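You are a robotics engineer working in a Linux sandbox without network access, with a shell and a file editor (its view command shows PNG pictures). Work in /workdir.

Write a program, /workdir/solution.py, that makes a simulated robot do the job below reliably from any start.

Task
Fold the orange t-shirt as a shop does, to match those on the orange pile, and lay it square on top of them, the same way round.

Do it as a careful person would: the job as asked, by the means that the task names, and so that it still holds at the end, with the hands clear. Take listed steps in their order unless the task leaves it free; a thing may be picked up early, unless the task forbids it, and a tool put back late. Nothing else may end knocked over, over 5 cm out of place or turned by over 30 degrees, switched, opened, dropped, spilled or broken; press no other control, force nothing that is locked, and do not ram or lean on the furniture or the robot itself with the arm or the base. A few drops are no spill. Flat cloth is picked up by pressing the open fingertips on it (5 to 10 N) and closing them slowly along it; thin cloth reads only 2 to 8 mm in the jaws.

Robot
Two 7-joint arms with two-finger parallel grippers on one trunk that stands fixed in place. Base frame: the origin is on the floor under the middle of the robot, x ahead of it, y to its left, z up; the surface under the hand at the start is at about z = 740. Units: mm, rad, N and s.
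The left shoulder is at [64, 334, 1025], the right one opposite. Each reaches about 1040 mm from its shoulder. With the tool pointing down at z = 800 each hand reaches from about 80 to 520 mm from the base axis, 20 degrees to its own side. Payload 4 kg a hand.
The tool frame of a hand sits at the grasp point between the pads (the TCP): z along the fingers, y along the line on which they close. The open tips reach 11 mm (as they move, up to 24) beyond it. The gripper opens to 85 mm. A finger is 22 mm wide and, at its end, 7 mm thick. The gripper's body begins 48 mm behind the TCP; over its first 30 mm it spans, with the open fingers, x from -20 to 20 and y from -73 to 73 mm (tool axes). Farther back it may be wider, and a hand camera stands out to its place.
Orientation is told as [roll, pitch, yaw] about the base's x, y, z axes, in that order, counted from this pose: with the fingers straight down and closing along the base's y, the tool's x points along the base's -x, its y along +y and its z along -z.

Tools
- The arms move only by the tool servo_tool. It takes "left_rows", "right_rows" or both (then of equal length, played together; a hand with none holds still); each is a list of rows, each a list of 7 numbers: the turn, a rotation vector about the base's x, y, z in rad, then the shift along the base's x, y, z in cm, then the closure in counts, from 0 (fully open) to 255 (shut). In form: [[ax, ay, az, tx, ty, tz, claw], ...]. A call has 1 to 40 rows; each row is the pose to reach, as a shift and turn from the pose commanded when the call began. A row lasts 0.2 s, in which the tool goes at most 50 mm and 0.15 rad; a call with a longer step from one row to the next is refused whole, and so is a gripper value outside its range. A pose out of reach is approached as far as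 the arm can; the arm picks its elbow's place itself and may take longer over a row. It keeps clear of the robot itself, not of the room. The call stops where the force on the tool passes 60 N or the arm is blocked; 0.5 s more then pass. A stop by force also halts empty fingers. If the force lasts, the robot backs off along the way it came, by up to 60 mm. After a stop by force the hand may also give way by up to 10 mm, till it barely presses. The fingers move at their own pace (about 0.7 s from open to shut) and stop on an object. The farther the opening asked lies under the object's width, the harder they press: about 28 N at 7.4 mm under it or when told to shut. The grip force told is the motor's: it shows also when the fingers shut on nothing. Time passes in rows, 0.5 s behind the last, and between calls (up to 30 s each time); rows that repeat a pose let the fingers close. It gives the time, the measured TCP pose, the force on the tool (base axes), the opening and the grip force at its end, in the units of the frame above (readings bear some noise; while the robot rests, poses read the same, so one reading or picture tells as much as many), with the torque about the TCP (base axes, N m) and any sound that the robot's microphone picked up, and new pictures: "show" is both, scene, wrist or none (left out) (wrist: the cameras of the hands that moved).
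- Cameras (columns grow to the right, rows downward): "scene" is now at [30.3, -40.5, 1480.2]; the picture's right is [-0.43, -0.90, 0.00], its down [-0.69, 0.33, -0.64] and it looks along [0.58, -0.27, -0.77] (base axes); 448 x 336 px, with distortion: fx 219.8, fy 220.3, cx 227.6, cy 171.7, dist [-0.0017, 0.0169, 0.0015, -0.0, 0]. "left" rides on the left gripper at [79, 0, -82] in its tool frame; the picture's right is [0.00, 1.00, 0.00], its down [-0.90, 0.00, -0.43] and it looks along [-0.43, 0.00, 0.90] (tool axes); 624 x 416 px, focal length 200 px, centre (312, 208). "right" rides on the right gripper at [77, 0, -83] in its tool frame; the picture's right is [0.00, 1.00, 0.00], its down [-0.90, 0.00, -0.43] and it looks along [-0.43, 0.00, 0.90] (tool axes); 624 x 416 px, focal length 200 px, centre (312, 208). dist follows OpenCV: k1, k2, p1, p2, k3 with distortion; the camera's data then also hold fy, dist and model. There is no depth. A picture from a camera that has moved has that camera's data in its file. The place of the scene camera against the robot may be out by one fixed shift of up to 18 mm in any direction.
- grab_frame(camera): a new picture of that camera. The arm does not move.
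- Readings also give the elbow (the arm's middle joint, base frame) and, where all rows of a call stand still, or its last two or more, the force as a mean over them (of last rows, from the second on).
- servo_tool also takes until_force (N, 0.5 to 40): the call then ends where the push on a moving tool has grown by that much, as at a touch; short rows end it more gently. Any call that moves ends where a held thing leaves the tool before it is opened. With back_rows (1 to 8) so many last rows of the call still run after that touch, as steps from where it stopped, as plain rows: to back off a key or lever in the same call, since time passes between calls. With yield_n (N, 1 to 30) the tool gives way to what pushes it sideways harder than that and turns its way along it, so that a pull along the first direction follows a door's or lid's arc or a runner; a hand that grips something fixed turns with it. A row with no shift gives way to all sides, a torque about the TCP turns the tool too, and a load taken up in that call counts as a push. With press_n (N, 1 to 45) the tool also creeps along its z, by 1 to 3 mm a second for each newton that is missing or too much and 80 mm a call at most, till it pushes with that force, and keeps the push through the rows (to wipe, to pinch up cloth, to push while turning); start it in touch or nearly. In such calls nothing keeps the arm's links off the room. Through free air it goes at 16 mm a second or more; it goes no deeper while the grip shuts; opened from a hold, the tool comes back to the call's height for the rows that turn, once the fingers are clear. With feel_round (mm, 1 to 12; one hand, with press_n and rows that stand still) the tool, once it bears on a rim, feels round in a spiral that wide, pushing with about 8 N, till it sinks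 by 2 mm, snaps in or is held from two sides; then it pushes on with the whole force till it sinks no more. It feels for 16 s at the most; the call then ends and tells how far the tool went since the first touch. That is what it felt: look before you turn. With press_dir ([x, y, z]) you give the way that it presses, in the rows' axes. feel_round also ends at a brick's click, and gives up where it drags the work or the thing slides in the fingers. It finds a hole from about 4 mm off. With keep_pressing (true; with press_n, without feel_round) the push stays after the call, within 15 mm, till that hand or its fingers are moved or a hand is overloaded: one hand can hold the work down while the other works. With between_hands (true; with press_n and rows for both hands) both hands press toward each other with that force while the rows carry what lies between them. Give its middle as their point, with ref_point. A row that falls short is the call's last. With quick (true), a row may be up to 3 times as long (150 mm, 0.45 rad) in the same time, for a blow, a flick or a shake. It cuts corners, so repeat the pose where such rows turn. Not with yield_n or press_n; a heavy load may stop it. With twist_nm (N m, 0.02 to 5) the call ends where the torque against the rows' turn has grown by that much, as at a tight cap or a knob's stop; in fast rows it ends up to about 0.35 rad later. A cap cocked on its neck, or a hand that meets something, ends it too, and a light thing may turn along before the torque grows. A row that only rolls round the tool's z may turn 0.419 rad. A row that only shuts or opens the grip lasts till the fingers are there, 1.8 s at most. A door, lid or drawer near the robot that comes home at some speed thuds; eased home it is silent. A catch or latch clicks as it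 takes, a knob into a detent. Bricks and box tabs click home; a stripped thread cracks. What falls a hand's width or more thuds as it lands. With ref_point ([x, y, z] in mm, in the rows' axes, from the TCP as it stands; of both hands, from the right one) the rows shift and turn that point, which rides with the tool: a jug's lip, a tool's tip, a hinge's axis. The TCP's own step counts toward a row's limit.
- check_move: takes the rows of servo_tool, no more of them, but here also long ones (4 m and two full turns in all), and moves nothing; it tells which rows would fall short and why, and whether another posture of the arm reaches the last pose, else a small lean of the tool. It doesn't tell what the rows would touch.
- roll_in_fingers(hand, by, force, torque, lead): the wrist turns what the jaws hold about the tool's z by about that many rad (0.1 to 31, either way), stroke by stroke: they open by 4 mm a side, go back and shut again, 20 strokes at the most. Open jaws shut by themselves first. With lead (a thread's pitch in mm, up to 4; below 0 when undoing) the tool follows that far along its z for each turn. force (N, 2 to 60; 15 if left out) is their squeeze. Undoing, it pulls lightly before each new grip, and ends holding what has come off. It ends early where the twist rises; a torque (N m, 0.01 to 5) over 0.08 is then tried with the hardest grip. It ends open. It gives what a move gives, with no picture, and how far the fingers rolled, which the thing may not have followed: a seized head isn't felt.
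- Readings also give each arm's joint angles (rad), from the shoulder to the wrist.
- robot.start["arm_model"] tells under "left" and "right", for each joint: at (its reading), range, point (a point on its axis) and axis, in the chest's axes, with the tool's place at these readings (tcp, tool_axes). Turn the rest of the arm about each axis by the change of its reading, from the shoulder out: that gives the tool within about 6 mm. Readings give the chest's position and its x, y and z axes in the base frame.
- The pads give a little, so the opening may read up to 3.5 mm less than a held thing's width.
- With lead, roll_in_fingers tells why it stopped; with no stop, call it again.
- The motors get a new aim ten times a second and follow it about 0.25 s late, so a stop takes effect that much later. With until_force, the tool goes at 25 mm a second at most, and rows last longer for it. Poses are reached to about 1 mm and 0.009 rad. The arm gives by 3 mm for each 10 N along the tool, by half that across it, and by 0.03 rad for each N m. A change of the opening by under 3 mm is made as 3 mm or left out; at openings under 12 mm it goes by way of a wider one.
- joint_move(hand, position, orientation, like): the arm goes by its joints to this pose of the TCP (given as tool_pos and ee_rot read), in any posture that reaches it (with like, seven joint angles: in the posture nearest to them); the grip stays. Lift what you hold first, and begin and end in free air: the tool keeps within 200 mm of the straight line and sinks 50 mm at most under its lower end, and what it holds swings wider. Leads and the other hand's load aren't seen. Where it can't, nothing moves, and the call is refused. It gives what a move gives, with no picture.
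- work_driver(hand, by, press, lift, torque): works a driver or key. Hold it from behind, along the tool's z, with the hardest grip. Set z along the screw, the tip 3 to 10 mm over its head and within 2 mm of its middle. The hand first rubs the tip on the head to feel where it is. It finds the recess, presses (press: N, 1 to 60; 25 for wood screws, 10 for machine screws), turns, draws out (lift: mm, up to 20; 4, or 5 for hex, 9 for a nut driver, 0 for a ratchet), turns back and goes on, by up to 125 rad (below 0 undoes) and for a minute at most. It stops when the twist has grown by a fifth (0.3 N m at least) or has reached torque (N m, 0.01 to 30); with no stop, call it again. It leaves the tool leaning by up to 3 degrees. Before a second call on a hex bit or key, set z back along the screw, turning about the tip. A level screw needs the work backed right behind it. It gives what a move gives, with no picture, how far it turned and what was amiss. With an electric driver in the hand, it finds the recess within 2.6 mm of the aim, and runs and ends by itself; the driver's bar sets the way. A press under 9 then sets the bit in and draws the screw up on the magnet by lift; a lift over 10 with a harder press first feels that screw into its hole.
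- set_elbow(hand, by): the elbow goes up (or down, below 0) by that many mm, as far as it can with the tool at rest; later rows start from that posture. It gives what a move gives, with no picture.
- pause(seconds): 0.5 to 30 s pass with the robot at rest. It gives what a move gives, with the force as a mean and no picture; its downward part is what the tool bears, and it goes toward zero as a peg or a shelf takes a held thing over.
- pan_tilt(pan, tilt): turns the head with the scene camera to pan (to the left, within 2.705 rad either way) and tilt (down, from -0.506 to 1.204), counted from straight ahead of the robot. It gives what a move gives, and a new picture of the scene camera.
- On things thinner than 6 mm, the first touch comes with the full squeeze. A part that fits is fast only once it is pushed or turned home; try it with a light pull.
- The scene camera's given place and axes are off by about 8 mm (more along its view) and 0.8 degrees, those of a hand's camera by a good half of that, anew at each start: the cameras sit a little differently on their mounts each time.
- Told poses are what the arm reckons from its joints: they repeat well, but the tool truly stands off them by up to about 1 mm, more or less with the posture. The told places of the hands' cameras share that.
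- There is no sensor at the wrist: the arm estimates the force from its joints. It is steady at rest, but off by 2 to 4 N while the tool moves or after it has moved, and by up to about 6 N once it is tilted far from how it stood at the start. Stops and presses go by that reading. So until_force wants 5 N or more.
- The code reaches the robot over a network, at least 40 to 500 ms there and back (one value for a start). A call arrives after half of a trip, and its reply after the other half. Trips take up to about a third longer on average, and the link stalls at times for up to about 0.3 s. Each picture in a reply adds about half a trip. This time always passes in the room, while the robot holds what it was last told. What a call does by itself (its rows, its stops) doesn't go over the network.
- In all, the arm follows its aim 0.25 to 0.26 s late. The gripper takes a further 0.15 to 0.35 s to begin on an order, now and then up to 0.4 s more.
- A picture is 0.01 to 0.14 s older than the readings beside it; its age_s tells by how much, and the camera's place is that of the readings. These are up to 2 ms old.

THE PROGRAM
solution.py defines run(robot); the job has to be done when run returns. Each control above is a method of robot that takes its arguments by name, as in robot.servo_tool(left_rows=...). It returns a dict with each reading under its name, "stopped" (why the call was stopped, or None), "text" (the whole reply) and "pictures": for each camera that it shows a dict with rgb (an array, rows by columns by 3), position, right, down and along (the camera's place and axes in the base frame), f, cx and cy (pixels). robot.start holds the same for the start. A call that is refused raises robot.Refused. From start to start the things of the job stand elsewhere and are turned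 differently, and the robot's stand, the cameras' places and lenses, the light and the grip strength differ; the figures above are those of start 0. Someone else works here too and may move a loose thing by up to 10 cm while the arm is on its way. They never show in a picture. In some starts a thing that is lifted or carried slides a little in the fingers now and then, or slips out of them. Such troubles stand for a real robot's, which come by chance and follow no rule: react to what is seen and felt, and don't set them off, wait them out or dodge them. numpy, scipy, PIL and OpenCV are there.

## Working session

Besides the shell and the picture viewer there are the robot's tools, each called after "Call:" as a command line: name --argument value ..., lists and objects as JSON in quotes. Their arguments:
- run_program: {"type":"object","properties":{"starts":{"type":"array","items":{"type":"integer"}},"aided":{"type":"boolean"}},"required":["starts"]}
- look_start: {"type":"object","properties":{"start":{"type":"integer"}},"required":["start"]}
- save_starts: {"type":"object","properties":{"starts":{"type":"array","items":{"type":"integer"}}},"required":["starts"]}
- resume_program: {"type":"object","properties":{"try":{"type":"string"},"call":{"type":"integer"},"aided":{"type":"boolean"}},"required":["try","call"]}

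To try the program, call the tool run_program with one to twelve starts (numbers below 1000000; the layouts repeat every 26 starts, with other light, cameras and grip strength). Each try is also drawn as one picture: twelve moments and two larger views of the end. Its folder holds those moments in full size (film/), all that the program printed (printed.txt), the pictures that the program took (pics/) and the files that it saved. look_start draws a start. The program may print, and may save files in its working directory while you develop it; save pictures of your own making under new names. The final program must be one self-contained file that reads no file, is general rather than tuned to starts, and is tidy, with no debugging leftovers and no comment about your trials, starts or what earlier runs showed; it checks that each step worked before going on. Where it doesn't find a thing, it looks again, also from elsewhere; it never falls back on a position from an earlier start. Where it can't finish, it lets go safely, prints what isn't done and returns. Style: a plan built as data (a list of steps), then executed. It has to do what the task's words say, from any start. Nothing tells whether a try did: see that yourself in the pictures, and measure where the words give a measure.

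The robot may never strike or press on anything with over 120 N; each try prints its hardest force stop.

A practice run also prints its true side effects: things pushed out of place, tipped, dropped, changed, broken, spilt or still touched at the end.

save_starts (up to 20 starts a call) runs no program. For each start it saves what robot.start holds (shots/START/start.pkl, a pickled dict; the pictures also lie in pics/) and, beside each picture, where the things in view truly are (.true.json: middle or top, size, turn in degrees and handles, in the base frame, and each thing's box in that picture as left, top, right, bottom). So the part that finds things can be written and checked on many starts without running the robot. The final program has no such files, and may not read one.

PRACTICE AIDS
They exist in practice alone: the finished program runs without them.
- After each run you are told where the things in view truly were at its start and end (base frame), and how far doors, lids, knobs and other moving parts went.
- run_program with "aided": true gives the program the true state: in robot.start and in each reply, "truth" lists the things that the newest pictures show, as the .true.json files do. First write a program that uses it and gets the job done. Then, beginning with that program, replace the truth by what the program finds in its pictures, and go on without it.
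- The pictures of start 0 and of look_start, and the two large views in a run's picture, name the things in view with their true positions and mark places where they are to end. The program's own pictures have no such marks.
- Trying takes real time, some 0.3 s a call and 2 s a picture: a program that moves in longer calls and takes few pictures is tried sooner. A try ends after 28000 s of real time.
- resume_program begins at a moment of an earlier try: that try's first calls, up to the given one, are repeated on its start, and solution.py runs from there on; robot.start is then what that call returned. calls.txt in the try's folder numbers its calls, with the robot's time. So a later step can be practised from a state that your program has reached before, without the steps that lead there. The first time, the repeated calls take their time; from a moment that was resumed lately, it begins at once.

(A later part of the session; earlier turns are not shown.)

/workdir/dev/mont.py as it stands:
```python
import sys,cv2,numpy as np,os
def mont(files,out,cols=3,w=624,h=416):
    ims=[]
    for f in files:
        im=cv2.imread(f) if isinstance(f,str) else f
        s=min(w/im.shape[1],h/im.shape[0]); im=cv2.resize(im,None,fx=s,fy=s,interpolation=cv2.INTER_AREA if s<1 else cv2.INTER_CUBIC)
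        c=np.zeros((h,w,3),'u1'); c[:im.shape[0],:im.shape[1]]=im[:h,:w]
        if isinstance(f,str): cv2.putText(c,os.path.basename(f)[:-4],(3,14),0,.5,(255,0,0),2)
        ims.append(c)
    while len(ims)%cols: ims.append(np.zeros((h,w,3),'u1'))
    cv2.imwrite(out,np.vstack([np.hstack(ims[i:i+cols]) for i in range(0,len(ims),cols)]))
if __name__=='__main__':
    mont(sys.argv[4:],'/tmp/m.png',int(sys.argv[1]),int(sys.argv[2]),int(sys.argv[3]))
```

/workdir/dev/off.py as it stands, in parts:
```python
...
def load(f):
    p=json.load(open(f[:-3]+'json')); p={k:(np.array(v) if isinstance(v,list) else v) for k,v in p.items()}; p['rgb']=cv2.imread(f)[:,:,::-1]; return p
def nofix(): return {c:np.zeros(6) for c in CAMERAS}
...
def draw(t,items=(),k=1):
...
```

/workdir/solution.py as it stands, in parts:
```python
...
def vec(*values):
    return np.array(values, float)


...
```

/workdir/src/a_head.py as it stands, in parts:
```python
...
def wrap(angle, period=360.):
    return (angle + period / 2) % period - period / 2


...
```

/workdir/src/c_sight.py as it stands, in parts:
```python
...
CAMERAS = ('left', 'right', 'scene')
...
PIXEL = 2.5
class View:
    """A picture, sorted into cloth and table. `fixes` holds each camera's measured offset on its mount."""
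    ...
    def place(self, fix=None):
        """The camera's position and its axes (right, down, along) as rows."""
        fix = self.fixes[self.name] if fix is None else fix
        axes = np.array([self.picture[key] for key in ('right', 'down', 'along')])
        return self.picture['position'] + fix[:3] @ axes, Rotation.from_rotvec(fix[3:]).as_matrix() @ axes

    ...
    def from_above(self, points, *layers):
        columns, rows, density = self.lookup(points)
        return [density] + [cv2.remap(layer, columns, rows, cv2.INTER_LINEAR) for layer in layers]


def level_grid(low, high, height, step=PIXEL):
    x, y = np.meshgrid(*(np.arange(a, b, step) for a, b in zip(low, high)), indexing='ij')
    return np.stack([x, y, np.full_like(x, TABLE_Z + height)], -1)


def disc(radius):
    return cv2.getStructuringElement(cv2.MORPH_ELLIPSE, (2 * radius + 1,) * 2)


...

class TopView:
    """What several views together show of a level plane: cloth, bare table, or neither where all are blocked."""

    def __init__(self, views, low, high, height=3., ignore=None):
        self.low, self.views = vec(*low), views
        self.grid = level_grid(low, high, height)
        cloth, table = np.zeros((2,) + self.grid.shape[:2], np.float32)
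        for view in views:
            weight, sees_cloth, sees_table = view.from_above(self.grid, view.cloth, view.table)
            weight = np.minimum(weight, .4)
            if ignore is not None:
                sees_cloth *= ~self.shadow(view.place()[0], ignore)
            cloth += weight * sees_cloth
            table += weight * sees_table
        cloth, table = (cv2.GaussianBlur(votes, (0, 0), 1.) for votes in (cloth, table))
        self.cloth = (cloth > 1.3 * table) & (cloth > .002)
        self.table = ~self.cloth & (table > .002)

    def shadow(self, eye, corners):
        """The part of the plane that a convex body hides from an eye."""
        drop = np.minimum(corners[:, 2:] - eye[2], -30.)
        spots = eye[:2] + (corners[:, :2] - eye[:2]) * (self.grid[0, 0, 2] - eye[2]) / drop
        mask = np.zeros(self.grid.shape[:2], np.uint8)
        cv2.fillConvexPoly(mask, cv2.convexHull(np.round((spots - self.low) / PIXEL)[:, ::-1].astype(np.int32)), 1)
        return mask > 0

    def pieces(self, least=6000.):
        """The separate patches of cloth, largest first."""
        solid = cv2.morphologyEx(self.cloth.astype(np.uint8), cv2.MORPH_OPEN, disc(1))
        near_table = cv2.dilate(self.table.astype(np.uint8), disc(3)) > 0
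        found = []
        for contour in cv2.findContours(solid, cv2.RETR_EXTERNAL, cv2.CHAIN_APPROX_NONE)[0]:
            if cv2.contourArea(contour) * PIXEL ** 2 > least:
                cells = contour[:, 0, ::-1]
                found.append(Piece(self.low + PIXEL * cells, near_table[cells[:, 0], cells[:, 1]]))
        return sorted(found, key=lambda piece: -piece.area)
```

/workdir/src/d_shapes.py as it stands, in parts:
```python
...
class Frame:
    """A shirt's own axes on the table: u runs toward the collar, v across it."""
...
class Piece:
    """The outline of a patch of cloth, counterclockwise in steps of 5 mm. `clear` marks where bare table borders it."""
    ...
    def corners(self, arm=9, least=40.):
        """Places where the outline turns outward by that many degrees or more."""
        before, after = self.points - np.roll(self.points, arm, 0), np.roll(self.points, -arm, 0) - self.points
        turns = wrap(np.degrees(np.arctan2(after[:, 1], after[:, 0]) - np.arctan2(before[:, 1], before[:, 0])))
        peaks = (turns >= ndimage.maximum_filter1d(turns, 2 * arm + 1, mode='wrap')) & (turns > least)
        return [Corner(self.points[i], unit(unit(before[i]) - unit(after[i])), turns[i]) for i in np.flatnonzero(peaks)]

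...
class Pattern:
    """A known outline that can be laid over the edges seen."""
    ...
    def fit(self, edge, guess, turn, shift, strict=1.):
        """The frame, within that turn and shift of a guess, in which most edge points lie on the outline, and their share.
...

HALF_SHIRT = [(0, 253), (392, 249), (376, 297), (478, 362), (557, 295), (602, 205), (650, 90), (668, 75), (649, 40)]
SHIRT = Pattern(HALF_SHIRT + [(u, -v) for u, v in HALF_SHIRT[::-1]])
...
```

View /tmp/m.png

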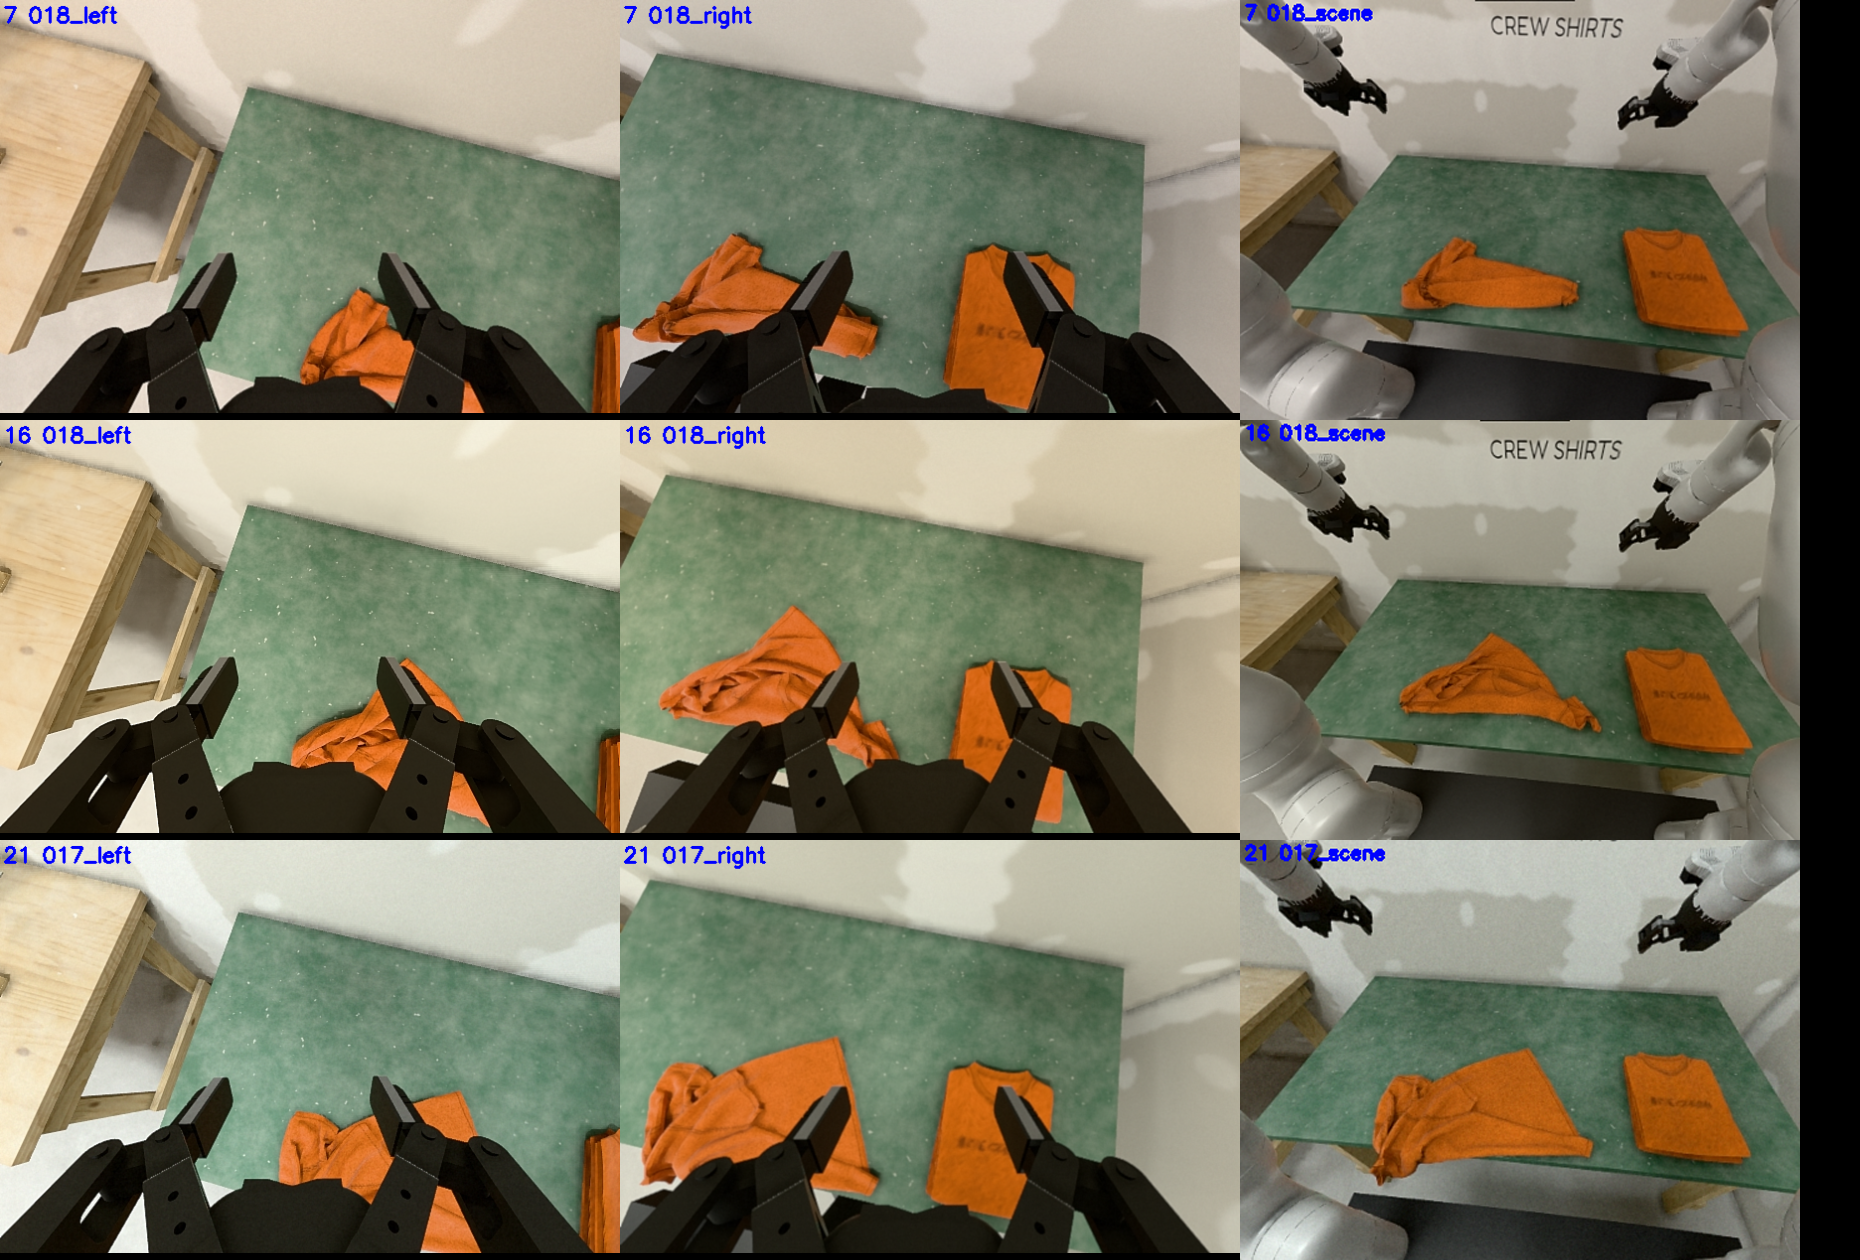

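```bash
cd /workdir; cut -c1-170 runs/005_start16/printed.txt; cut -c1-170 runs/005_start7/printed.txt | tail -12; python - <<'E'
import json,glob
for n in range(26):
    T={t['name']:t for f in glob.glob(f'shots/{n}/pics/*.true.json') for t in json.load(open(f))['things']}
    s=T['orange t-shirt']; p=[t for k,t in T.items() if 'folded' in k]
    import numpy as np
    c=np.array(s['centre'][:2]); H=np.array(s['own_corners'][0][:2]); N=np.array(s['neck'][:2])
    print(n,c,H,N,round(np.degrees(np.arctan2(*(N-H)[::-1]))),[(t['centre'][:2],t['yaw']) for t in p])
E
```

```text
[  15|  7.5] ready    l [420, 400, 1100] F[1, -1, 0] g85.2 
[  30| 15.5] ready    r [420, -400, 1100] F[2, 0, -2] g85.2 
[  68| 19.4] down     l [436, 65, 760] F[0, 1, 8] g61.6 
      T [[423, 75, 742], [537, -5, 741], [419, -55, 743], [499, 79, 741]] neck [653, -88, 749] open 0.13 top 879.0
[ 173| 23.6] shut     l [435, 65, 817] F[0, -1, -2] g7.2 
      T [[424, 77, 792], [533, -3, 742], [418, -58, 743], [478, 72, 741]] neck [653, -88, 750] open 0.12 top 881.0
[ 287| 28.5] hang     l [480, 0, 1709] F[-1, 2, -1] g7.2 r [400, -480, 1200] F[-1, 2, -1] g85.2 
      T [[500, -13, 1695], [471, 45, 1347], [526, 40, 1067], [461, -33, 1669]] neck [508, -62, 1353] open 0.06 top 1745.0
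[ 388| 33.8] line     l [452, 688, 860] F[-1, -2, -2] g6.4 r [481, -250, 1080] F[0, 0, -1] g85.2 
      T [[447, 686, 833], [417, 362, 752], [459, 151, 741], [460, 645, 830]] neck [546, 377, 758] open 0.25 top 871.0
[ 435| 36.8] down     r [460, 172, 760] F[-1, 0, 4] g60.8 
      T [[447, 686, 834], [417, 362, 752], [458, 151, 741], [460, 645, 830]] neck [546, 377, 758] open 0.25 top 871.0
[ 492| 40.6] shut     r [459, 171, 817] F[1, 1, -2] g5.2 
      T [[447, 686, 834], [416, 363, 752], [452, 151, 792], [460, 645, 830]] neck [546, 376, 758] open 0.24 top 871.0
span 519.0916007796696
[ 555| 44.4] up       l [600, 359, 1399] F[-1, -1, -2] g6.0 r [600, -100, 1400] F[-2, 1, -1] g4.8 
      T [[614, 361, 1376], [557, 63, 1259], [609, -93, 1370], [609, 310, 1365]] neck [673, 74, 1218] open 0.19 top 1424.0
[ 628| 48.3] stretch  l [600, 438, 1398] F[-1, -4, -2] g6.0 r [600, -179, 1400] F[-2, 3, -1] g4.8 
      T [[614, 440, 1375], [679, 57, 1323], [609, -172, 1370], [626, 376, 1395]] neck [668, 82, 1291] open 0.19 top 1423.0
span 602.5034412859575
[ 729| 53.5] lay      l [330, 431, 790] F[0, -1, 0] g4.8 r [330, -171, 790] F[2, 2, -2] g4.8 
[ 768| 57.4] open     l [600, 480, 1199] F[0, -1, -2] g85.2 r [601, -221, 1200] F[0, 0, 1] g85.2 
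      T [[334, 452, 759], [682, 216, 747], [312, -166, 755], [390, 385, 777]] neck [463, 90, 748] open 0.37 top 790.0
      T [[438, 73, 775], [455, 82, 768], [390, 358, 741], [387, 392, 741]] neck [470, 575, 850] open 0.22 top 886.0
span 467.32436272892943
[ 696| 48.6] up       l [601, 333, 1399] F[-2, -2, -1] g9.2 r [600, -74, 1400] F[-1, -1, -4] g7.6 
      T [[621, -57, 1357], [637, -65, 1364], [616, 281, 1098], [608, 297, 1078]] neck [628, 336, 1409] open 0.14 top 1430.0
   SHORT left 39 0.01 [0.304, -0.056, 0.429, 1.262, -0.126, 0.899, 0.159] []
   SHORT right 41 0.01 [-1.799, -0.229, -1.665, 1.129, -0.735, 1.052, 0.524] []
[ 773| 52.2] stretch  l [601, 374, 1400] F[1, -6, -2] g9.2 r [599, -112, 1400] F[-1, 2, -3] g7.6 STOP stopped in row 4 (left hand): the force on the tool changed by as mu
      T [[618, -93, 1355], [634, -105, 1362], [606, 271, 1113], [595, 286, 1091]] neck [629, 377, 1409] open 0.14 top 1426.0
span 471.80580317001153
[ 879| 57.5] lay      l [329, 367, 790] F[2, 0, 2] g9.2 r [331, -108, 791] F[-2, -1, 3] g7.2 
[ 950| 61.7] open     l [600, 481, 1200] F[-1, -2, -2] g85.1 r [601, -222, 1201] F[-3, 1, -1] g85.1 
      T [[327, -127, 748], [355, -125, 747], [493, 306, 754], [481, 309, 741]] neck [333, 406, 779] open 0.26 top 829.0
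0 [ 545. -279.] [ 420. -210.] [ 680. -315.] -22 [([466.0, -762.0], -89.0)]
1 [ 539. -140.] [408. -84.] [ 678. -162.] -16 [([472.0, -658.0], -91.0)]
2 [ 518. -369.] [ 411. -274.] [ 642. -433.] -35 [([522.0, -758.0], -91.0)]
3 [ 611. -128.] [ 469. -143.] [743. -79.] 13 []
4 [420. 573.] [278. 563.] [554. 617.] 11 [([422.0, 92.0], -91.0)]
5 [ 593. -156.] [472. -80.] [ 726. -199.] -25 [([522.0, -658.0], -91.0)]
6 [645. 393.] [517. 455.] [783. 365.] -19 [([572.0, -58.0], -91.0)]
7 [449.  61.] [309.  87.] [589.  70.] -3 [([472.0, -458.0], -91.0)]
8 [489. 350.] [349. 377.] [629. 357.] -4 [([422.0, -108.0], -91.0)]
9 [540.  31.] [403.  73.] [680.  24.] -10 [([472.0, -458.0], -91.0)]
10 [ 553. -179.] [ 413. -154.] [ 693. -169.] -3 [([472.0, -658.0], -91.0)]
11 [521. 429.] [395. 496.] [658. 396.] -21 [([472.0, -58.0], -91.0)]
12 [ 648. -216.] [ 515. -166.] [ 788. -231.] -13 [([572.0, -708.0], -91.0)]
13 [504. -94.] [397.   1.] [ 629. -158.] -34 [([522.0, -508.0], -91.0)]
14 [ 479. -248.] [ 337. -263.] [ 611. -199.] 13 [([422.0, -758.0], -91.0)]
15 [ 600. -373.] [ 476. -302.] [ 735. -411.] -23 [([522.0, -808.0], -91.0)]
16 [529. -21.] [424.  75.] [653. -88.] -35 [([472.0, -458.0], -91.0)]
17 [487. 498.] [350. 536.] [627. 494.] -9 [([522.0, -8.0], -91.0)]
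18 [ 481. -326.] [ 348. -276.] [ 621. -342.] -14 [([416.0, -762.0], -89.0)]
19 [553. 111.] [424. 173.] [691.  83.] -19 [([472.0, -358.0], -91.0)]
20 [ 421. -482.] [ 293. -419.] [ 559. -511.] -19 []
21 [513.  13.] [371.  23.] [652.  38.] 3 [([522.0, -408.0], -91.0)]
22 [ 418. -404.] [ 291. -339.] [ 555. -435.] -20 [([422.0, -808.0], -91.0)]
23 [ 490. -189.] [ 348. -177.] [ 629. -167.] 2 [([472.0, -708.0], -91.0)]
24 [ 394. -300.] [ 278. -217.] [ 526. -350.] -28 [([422.0, -708.0], -91.0)]
25 [ 653. -336.] [ 546. -242.] [ 778. -401.] -34 []
```

```bash
cd /workdir; python - <<'E'
import sys; sys.path.insert(0,'dev')
from mont import mont
F=['runs/005_start16/pics/%s.png'%k for k in ['006_left','007_left','009_scene','010_scene','010_right','014_scene','015_scene']]+['runs/004_start7/pics/%s'%k for k in sorted(__import__('os').listdir('runs/004_start7/pics')) if k.endswith('left.png')][1:3]
mont(F,'/tmp/m.png',3,620,420)
E
```

```text
(no output)
```

View /tmp/m.png

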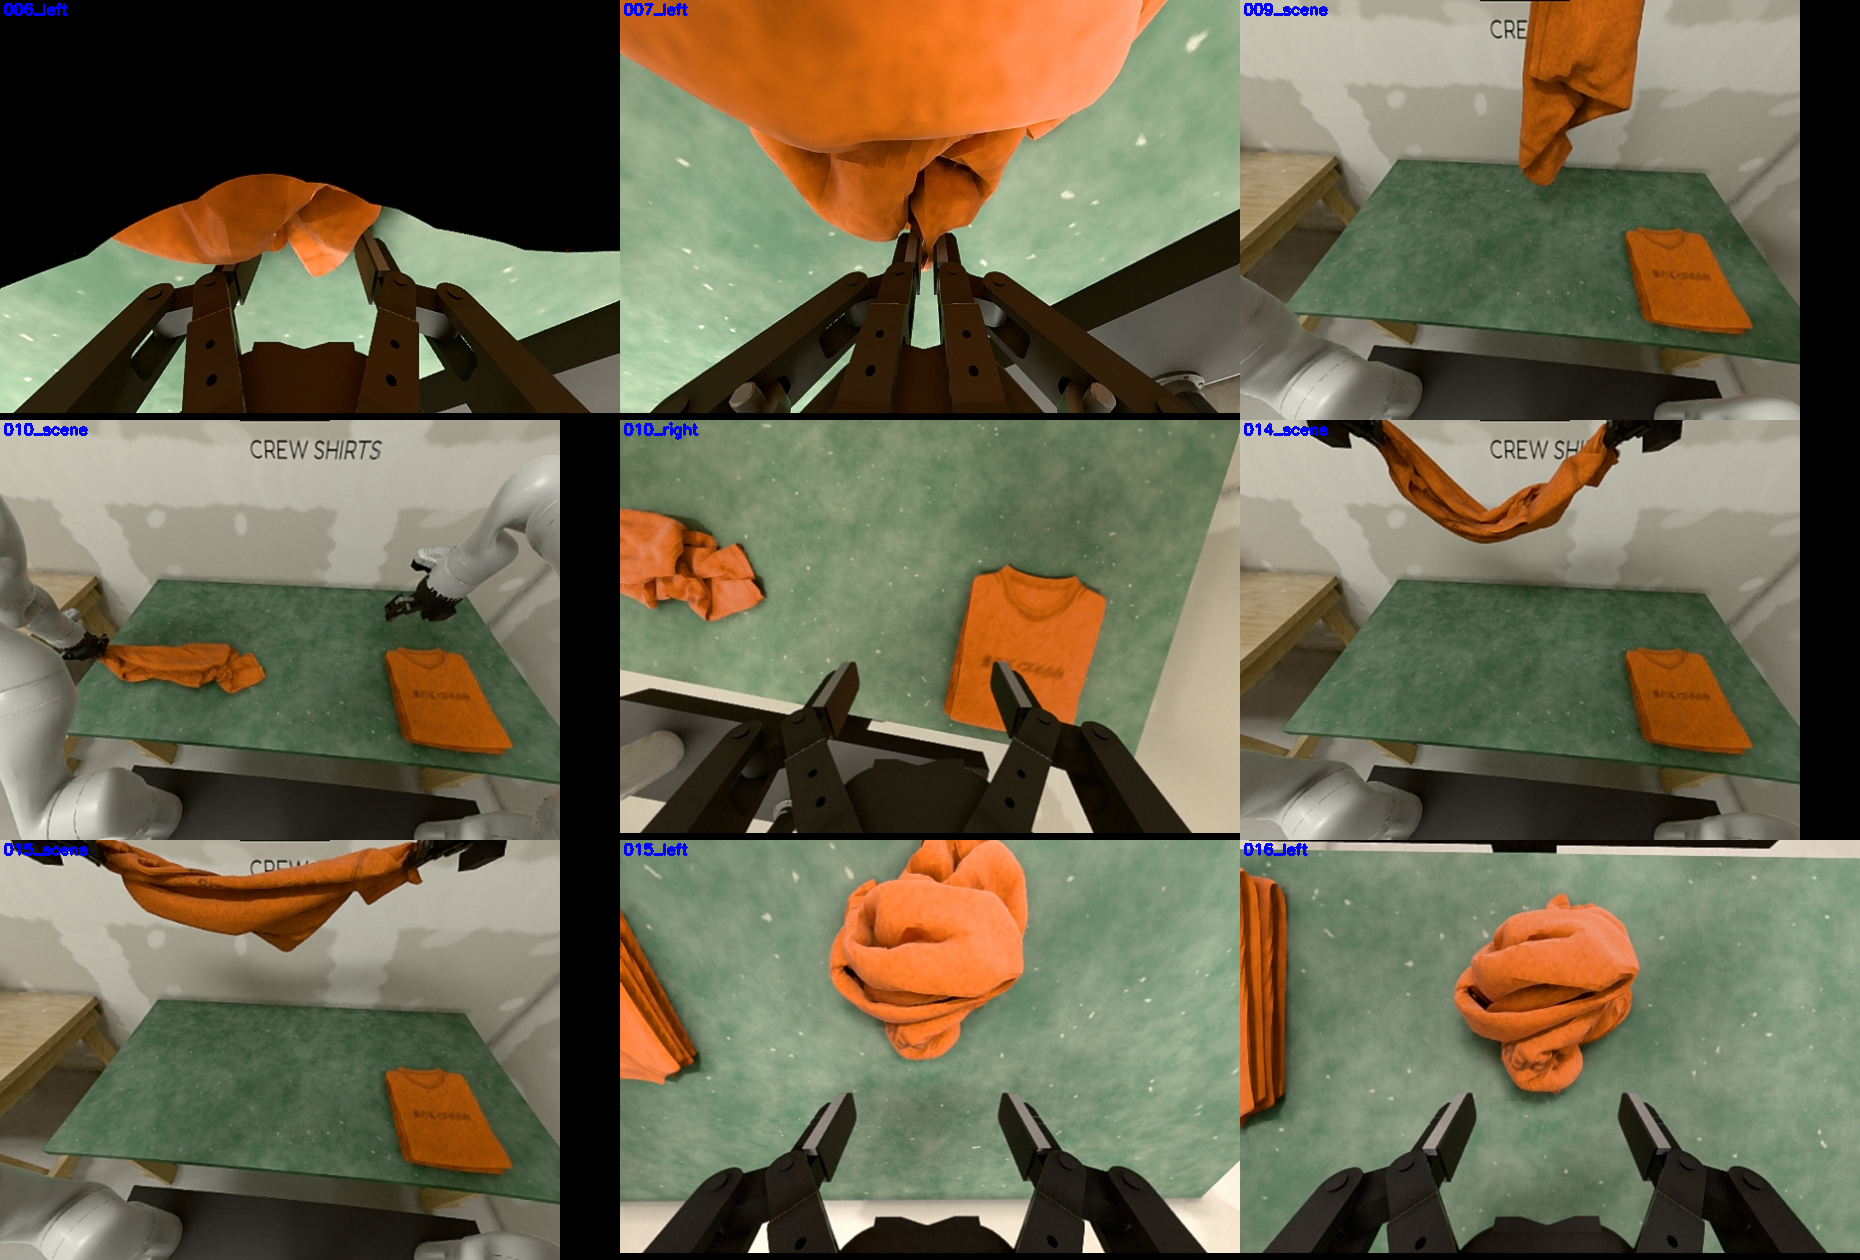

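```bash
cd /workdir; python - <<'E'
import sys; sys.path.insert(0,'dev')
from mont import mont
F=['runs/011_start21/pics/%s.png'%k for k in ['032_scene','036_scene','037_scene','038_scene','039_scene','039_right','042_scene','042_right']]+['runs/006_start21/pics/028_right.png']
mont(F,'/tmp/m.png',3,620,440)
E
```

```text
(no output)
```

View /tmp/m.png

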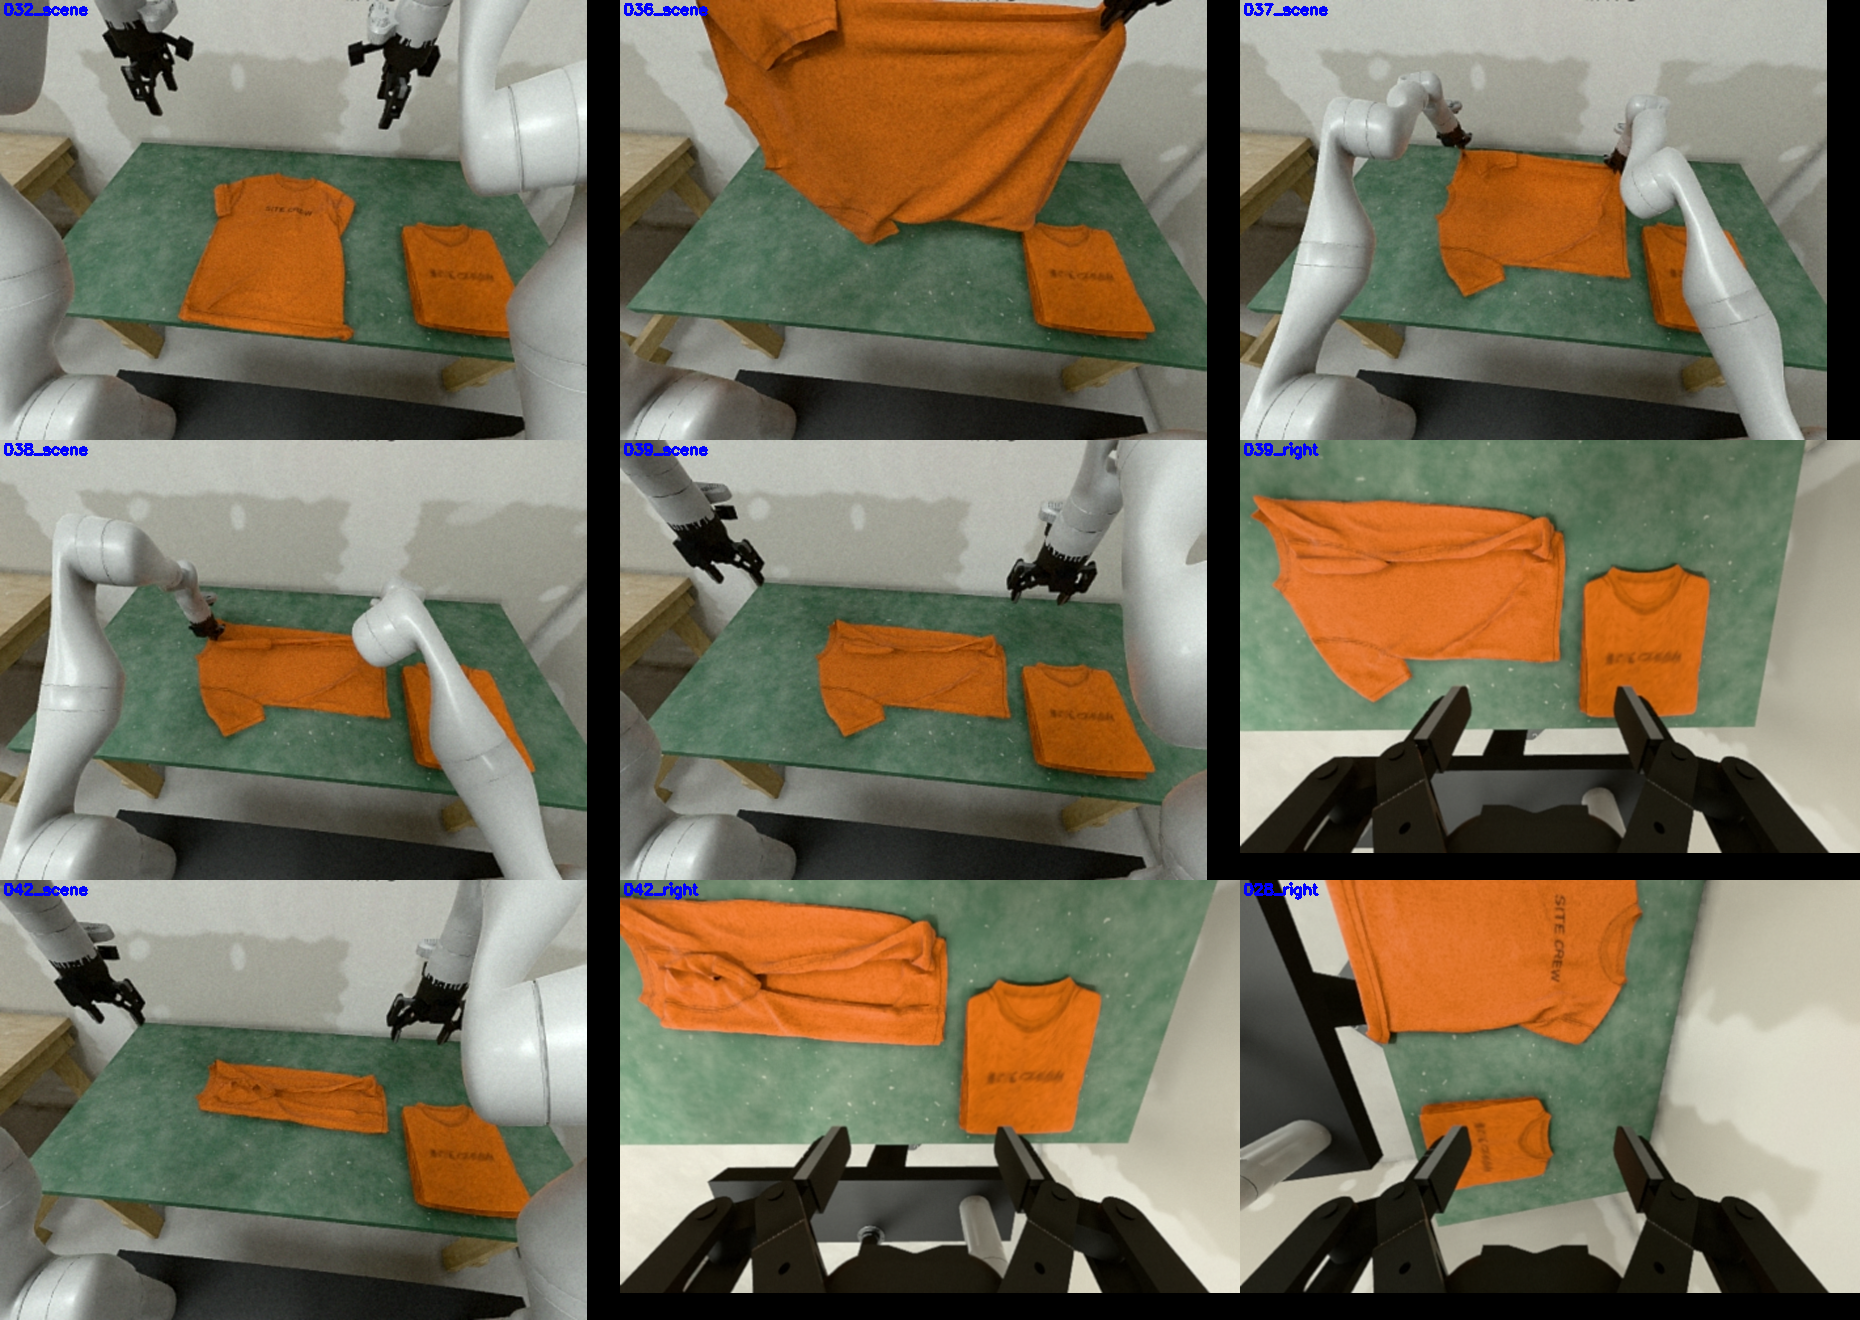

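```bash
cd /workdir; cat > /tmp/t.py <<'E'
exec(open('/workdir/dev/off.py').read())
F=[]
def show(f,box):
    im=cv2.imread(f).astype(np.float32); x0,y0,x1,y1=box; im=im[y0:y1,x0:x1]; b,g,r=cv2.split(cv2.GaussianBlur(im,(0,0),.7))
    F.append(im.astype('u1'))
    for a in (np.log(r+1), np.log((g+1)/(r+1))*4, np.log((b+10)/(r+10))*2):
        a=a-np.median(a); F.append(cv2.cvtColor(np.clip(128+a*300,0,255).astype('u1'),cv2.COLOR_GRAY2BGR))
show('runs/011_start21/pics/032_scene.png',(150,130,400,260))
show('runs/006_start21/pics/028_right.png',(130,0,420,170))
show('runs/011_start21/pics/042_right.png',(0,10,500,270))
show('runs/011_start21/pics/039_scene.png',(150,130,400,260))
mont(F,'/tmp/m.png',4,480,270)
E
python /tmp/t.py
```

```text
(no output)
```

View /tmp/m.png

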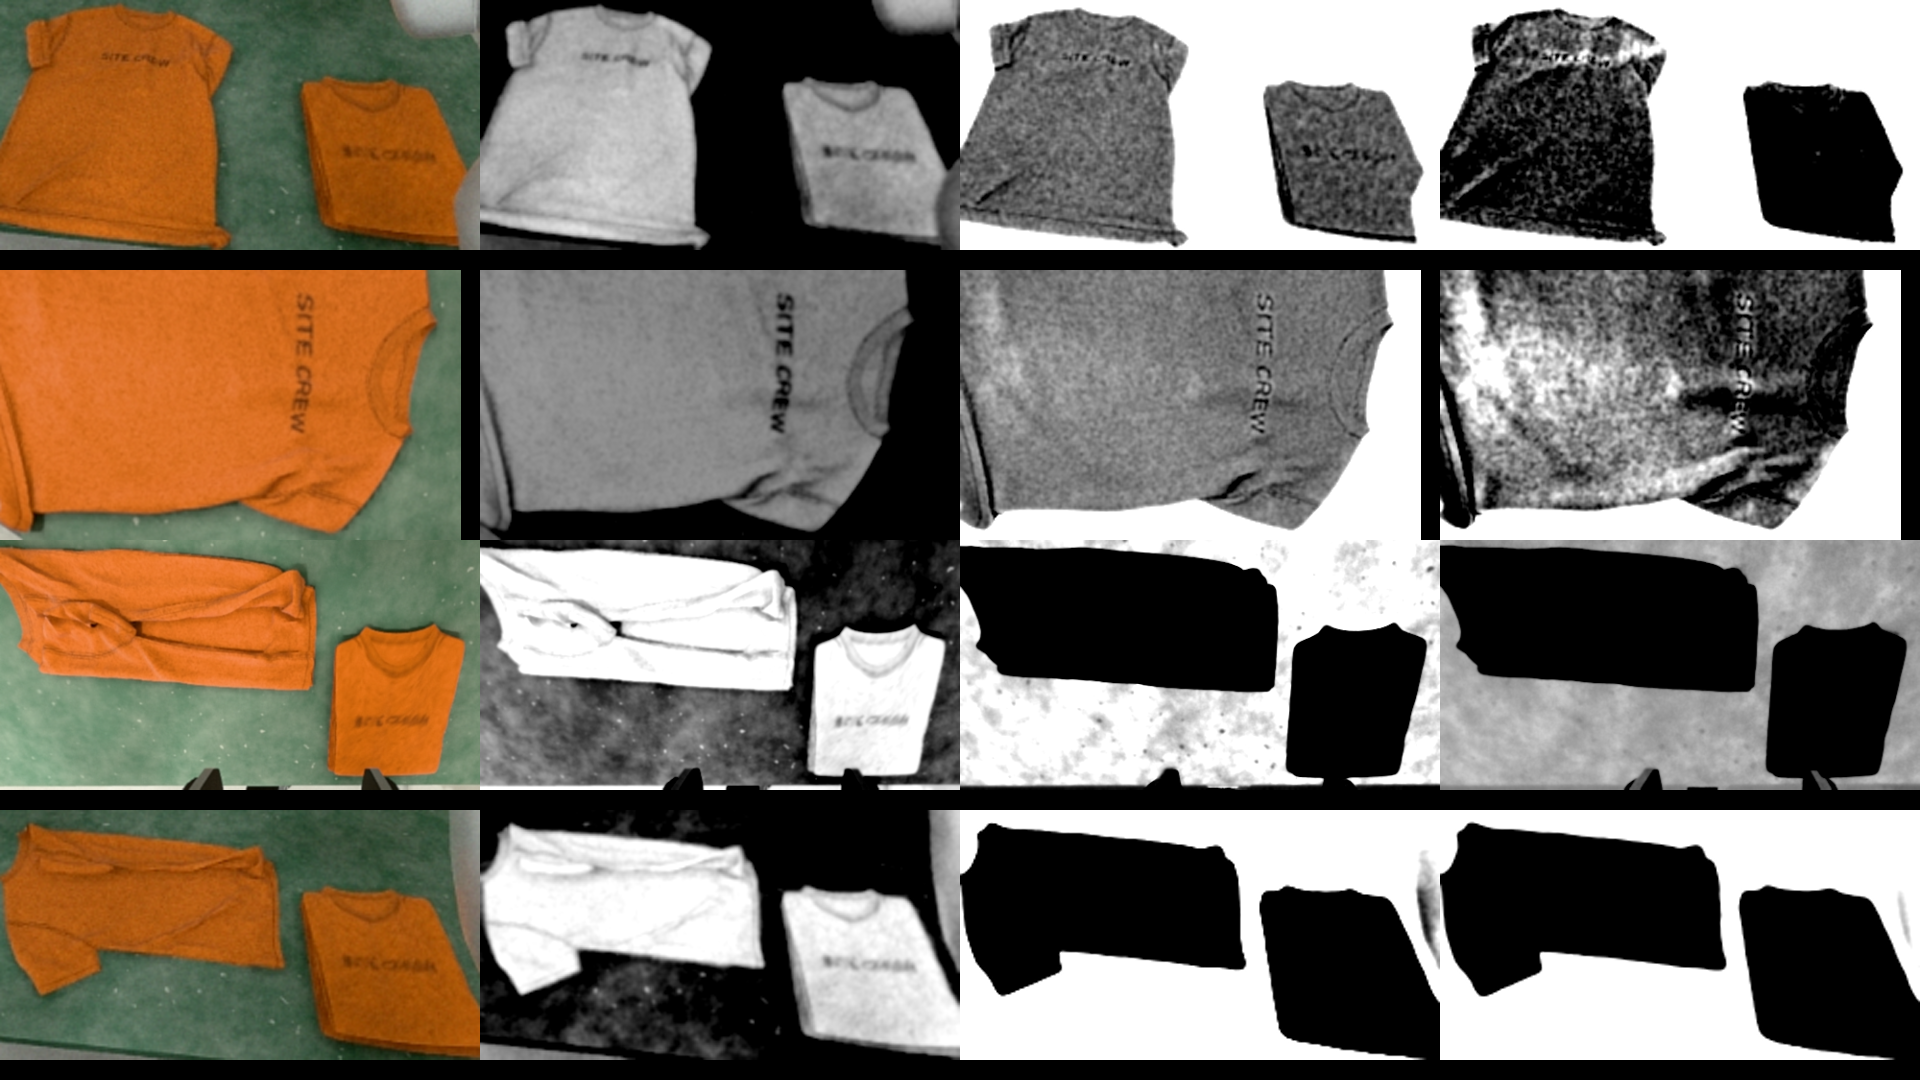

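```bash
cd /workdir; python - <<'E'
s=open('src/c_sight.py').read()
a=s.index('class TopView:')
s=s[:a]+'''class TopView:
    """What several views together show of the table: cloth, bare table, or neither where all are blocked.

    A place counts as cloth only if it looks so at each of `heights`, which leaves out the sides of thick things."""

    def __init__(self, views, low, high, heights=(3.,), ignore=None):
        self.low, self.views = vec(*low), views
        grids = [level_grid(low, high, height) for height in heights]
        self.grid = grids[0]
        cloth, table = np.zeros((2,) + self.grid.shape[:2], np.float32)
        for view in views:
            weights, sees_cloth, sees_table = np.stack([view.from_above(grid, view.cloth, view.table) for grid in grids], 1)
            weight = np.minimum(weights[0], .4)
            if ignore is not None:
                sees_cloth *= ~self.shadow(view.place()[0], ignore)
            cloth += weight * sees_cloth.min(0)
            table += weight * sees_table.max(0)
        cloth, table = (cv2.GaussianBlur(votes, (0, 0), 1.) for votes in (cloth, table))
        self.cloth = (cloth > 1.3 * table) & (cloth > .002)
        self.table = ~self.cloth & (table > .002)

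    def shadow(self, eye, corners):
        """The part of the table that a convex body hides from an eye."""
        drop = np.minimum(corners[:, 2:] - eye[2], -30.)
        spots = eye[:2] + (corners[:, :2] - eye[:2]) * (self.grid[0, 0, 2] - eye[2]) / drop
        mask = np.zeros(self.grid.shape[:2], np.uint8)
        cv2.fillConvexPoly(mask, cv2.convexHull(np.round((spots - self.low) / PIXEL)[:, ::-1].astype(np.int32)), 1)
        return mask > 0

    def table_bounds(self):
        """The near right and the far left corner of as much of the table as is seen."""
        labels, count = ndimage.label(cv2.morphologyEx((self.table | self.cloth).astype(np.uint8), cv2.MORPH_OPEN, disc(6)))
        top = labels == 1 + np.argmax(ndimage.sum(self.table, labels, range(1, count + 1)))
        top &= self.table
        spans = [np.flatnonzero(top.sum(axis) * PIXEL > 120) for axis in (1, 0)]
        return [self.low + PIXEL * vec(spans[0][end], spans[1][end]) for end in (0, -1)]

    def pieces(self, least=6000.):
        """The separate patches of cloth on the table, largest first."""
        solid = cv2.morphologyEx(self.cloth.astype(np.uint8), cv2.MORPH_OPEN, disc(1))
        near_table = cv2.dilate(self.table.astype(np.uint8), disc(3)) > 0
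        found = []
        for contour in cv2.findContours(solid, cv2.RETR_EXTERNAL, cv2.CHAIN_APPROX_NONE)[0]:
            cells = contour[:, 0, ::-1]
            clear = near_table[cells[:, 0], cells[:, 1]]
            if cv2.contourArea(contour) * PIXEL ** 2 > least and clear.mean() > .25:
                found.append(Piece(self.low + PIXEL * cells, clear))
        return sorted(found, key=lambda piece: -piece.area)
'''
open('src/c_sight.py','w').write(s)
s=open('src/d_shapes.py').read()
a=s.index('HALF_SHIRT =')
s=s[:a]+'''def mirrored(half):
    return Pattern(half + [(u, -v) for u, v in half[::-1]])


SHIRT = mirrored([(0, 253), (392, 249), (376, 297), (478, 362), (557, 295), (602, 205), (650, 90), (668, 75), (649, 40)])
FOLDED = mirrored([(-186, 143), (143, 143), (168, 92), (186, 75), (167, 40)])
SHIRT_LENGTH, PRINT_U = 668., 462.
HALF_LENGTH, HALF_WIDTH, PILE_HEIGHT = 186., 143., 39.


def ink(views, chest, height=3.):
    """How strongly a line of print shows near a frame's origin: the depth of the darkest straight band across it."""
    uv, best = level_grid((-100, -130), (100, 130), height), 0.
    for view, turn in itertools.product(views, (-8, -4, 0, 4, 8)):
        grid = np.dstack([Frame(chest.origin, chest.angle + turn).place(uv[..., :2]), uv[..., 2]])
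        _, shade, cloth = view.from_above(grid, np.log(view.rgb[..., 0] + 5), view.cloth)
        band = ndimage.uniform_filter(shade, (8, 20))
        dip = (np.minimum(np.roll(band, 11, 0), np.roll(band, -11, 0)) - band) * (ndimage.uniform_filter(cloth, (30, 20)) > .9)
        line = np.min([np.roll(dip, shift, 1) for shift in (-22, 0, 22)], 0)
        best = max(best, float(line[15:-15, 32:-32].max()))
    return best
'''
open('src/d_shapes.py','w').write(s)
E
cat > dev/t2.py <<'E'
exec(open('/workdir/dev/off.py').read())
F=[]
for n in list(range(30))+[52,53]:
    st=pickle.load(open(f'shots/{n}/start.pkl','rb')); fx=nofix()
    V=[View(c,st['pictures'][c],fx) for c in CAMERAS]
    t0=time.time(); t=TopView(V,(100,-1400),(1250,1450),(8,34)); P=t.pieces(); lo,hi=t.table_bounds()
    R=[FOLDED.fit(p.edge,Frame(p.centre,0),180,40) for p in P]
    k=int(np.argmax([s for _,s in R])); fr,sc=R[k]
    back=FOLDED.fit(P[k].edge,Frame(P[k].centre,fr.angle+180),20,40)[1]
    print(n,lo,hi,[round(p.area/1000) for p in P],fr.origin.round(),round(wrap(fr.angle),1),[round(s,2) for _,s in R],'back %.2f'%back,'ink %.3f'%ink(V,Frame(fr.place((-30,0)),fr.angle),39),'%.1fs'%(time.time()-t0))
    if n%3==0: F.append(draw(t,[('poly',fr.place(FOLDED.polygon),(255,0,0)),('poly',np.array([lo,(lo[0],hi[1]),hi,(hi[0],lo[1])]),(0,255,255))]+[('dots',p.edge,(255,255,255)) for p in P]))
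mont(F,'/tmp/m.png',2,960,250)
E
python dev/t2.py
```

```text
0 [  197.5 -1092.5] [1022.5  497.5] [93, 44] [ 443. -748.] -179.9 [0.51, 0.33] back 0.47 ink 0.145 0.3s
1 [ 202.5 -985. ] [1027.5  632.5] [98, 51] [ 466. -659.] -0.8 [0.74, 0.28] back 0.72 ink 0.057 0.3s
2 [  262.5 -1110. ] [1085.   492.5] [106, 52] [ 510. -771.] -0.7 [0.58, 0.26] back 0.54 ink 0.098 0.2s
3 [ 352.5 -940. ] [1195.   687.5] [102, 51] [ 617. -609.] -1.7 [0.6, 0.3] back 0.54 ink 0.134 0.2s
4 [ 147.5 -252.5] [ 972.5 1340. ] [100, 51] [410.  80.] 0.4 [0.73, 0.31] back 0.72 ink 0.142 0.2s
5 [ 252.5 -997.5] [1075.   607.5] [93, 46] [ 523. -657.] -0.0 [0.57, 0.27] back 0.53 ink 0.134 0.2s
6 [ 300.  -412.5] [1165. 1190.] [98, 50] [543. -63.] 179.0 [0.7, 0.3] back 0.68 ink 0.115 0.2s
7 [ 207.5 -800. ] [1037.5  802.5] [101, 46] [ 465. -468.] -0.9 [0.81, 0.28] back 0.76 ink 0.140 0.2s
8 [ 155.  -442.5] [ 980.  1152.5] [98, 50] [ 418. -109.] 0.0 [0.73, 0.33] back 0.71 ink 0.151 0.2s
9 [ 220. -800.] [1047.5  805. ] [96, 45] [ 468. -464.] -0.9 [0.65, 0.23] back 0.65 ink 0.134 0.2s
10 [  197.5 -1005. ] [1032.5  610. ] [100, 45] [ 466. -664.] 0.0 [0.77, 0.35] back 0.73 ink 0.137 0.2s
11 [ 205. -375.] [1010. 1180.] [95, 45] [468. -54.] -0.7 [0.59, 0.29] back 0.56 ink 0.115 0.2s
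12 [  300.  -1062.5] [1127.5  540. ] [96, 46] [ 563. -705.] -0.2 [0.67, 0.35] back 0.66 ink 0.131 0.2s
13 [ 255.  -847.5] [1085.   782.5] [96, 43] [ 494. -507.] -179.3 [0.62, 0.34] back 0.61 ink 0.113 0.2s
14 [  162.5 -1092.5] [995. 510.] [89, 60] [ 411. -762.] -0.2 [0.7, 0.33] back 0.64 ink 0.067 0.3s
15 [  257.5 -1140. ] [1090.  455.] [99, 46] [ 517. -812.] -1.1 [0.79, 0.29] back 0.75 ink 0.127 0.2s
16 [ 200.  -797.5] [1027.5  787.5] [100, 49] [ 463. -459.] 1.8 [0.62, 0.32] back 0.59 ink 0.140 0.2s
17 [ 260.  -347.5] [1112.5 1290. ] [98, 54] [516. -12.] -0.5 [0.74, 0.27] back 0.72 ink 0.159 0.2s
18 [  172.5 -1135. ] [1032.5  497.5] [104, 49] [ 416. -770.] -0.3 [0.69, 0.31] back 0.63 ink 0.106 0.2s
19 [ 220.  -687.5] [1025.  905.] [95, 49] [ 471. -356.] -1.5 [0.62, 0.34] back 0.60 ink 0.154 0.2s
20 [  172.5 -1220. ] [977.5 340. ] [92, 44] [ 419. -906.] -0.8 [0.59, 0.31] back 0.57 ink 0.052 0.2s
21 [ 272.5 -760. ] [1125.  865.] [101, 46] [ 516. -418.] -0.4 [0.74, 0.27] back 0.71 ink 0.137 0.2s
22 [  172.5 -1137.5] [1010.   437.5] [95, 47] [ 419. -808.] -0.5 [0.62, 0.25] back 0.60 ink 0.116 0.3s
23 [  202.5 -1065. ] [1032.5  537.5] [102, 46] [ 461. -718.] -0.4 [0.71, 0.29] back 0.69 ink 0.109 0.2s
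24 [  172.5 -1040. ] [995. 535.] [97, 42] [ 419. -711.] -0.8 [0.69, 0.33] back 0.68 ink 0.037 0.2s
25 [  317.5 -1110. ] [1150.  500.] [98, 59] [ 565. -759.] -0.6 [0.75, 0.28] back 0.73 ink 0.140 0.2s
26 [  205.  -1112.5] [1050.  495.] [104, 47] [ 460. -774.] -1.1 [0.62, 0.3] back 0.61 ink 0.130 0.2s
27 [  202.5 -1002.5] [1040.  595.] [99, 47] [ 474. -663.] -1.0 [0.73, 0.35] back 0.69 ink 0.152 0.2s
28 [  255. -1105.] [1077.5  492.5] [94, 49] [ 493. -753.] -178.4 [0.55, 0.34] back 0.54 ink 0.124 0.2s
29 [ 342.5 -957.5] [1200.   647.5] [98, 55] [ 611. -614.] -1.0 [0.74, 0.26] back 0.73 ink 0.133 0.2s
52 [  227.5 -1105. ] [1047.5  502.5] [101, 48] [ 470. -767.] -0.2 [0.7, 0.29] back 0.64 ink 0.060 0.2s
53 [  227.5 -1025. ] [1097.5  622.5] [99, 46] [ 464. -667.] -1.0 [0.73, 0.29] back 0.71 ink 0.136 0.2s
```

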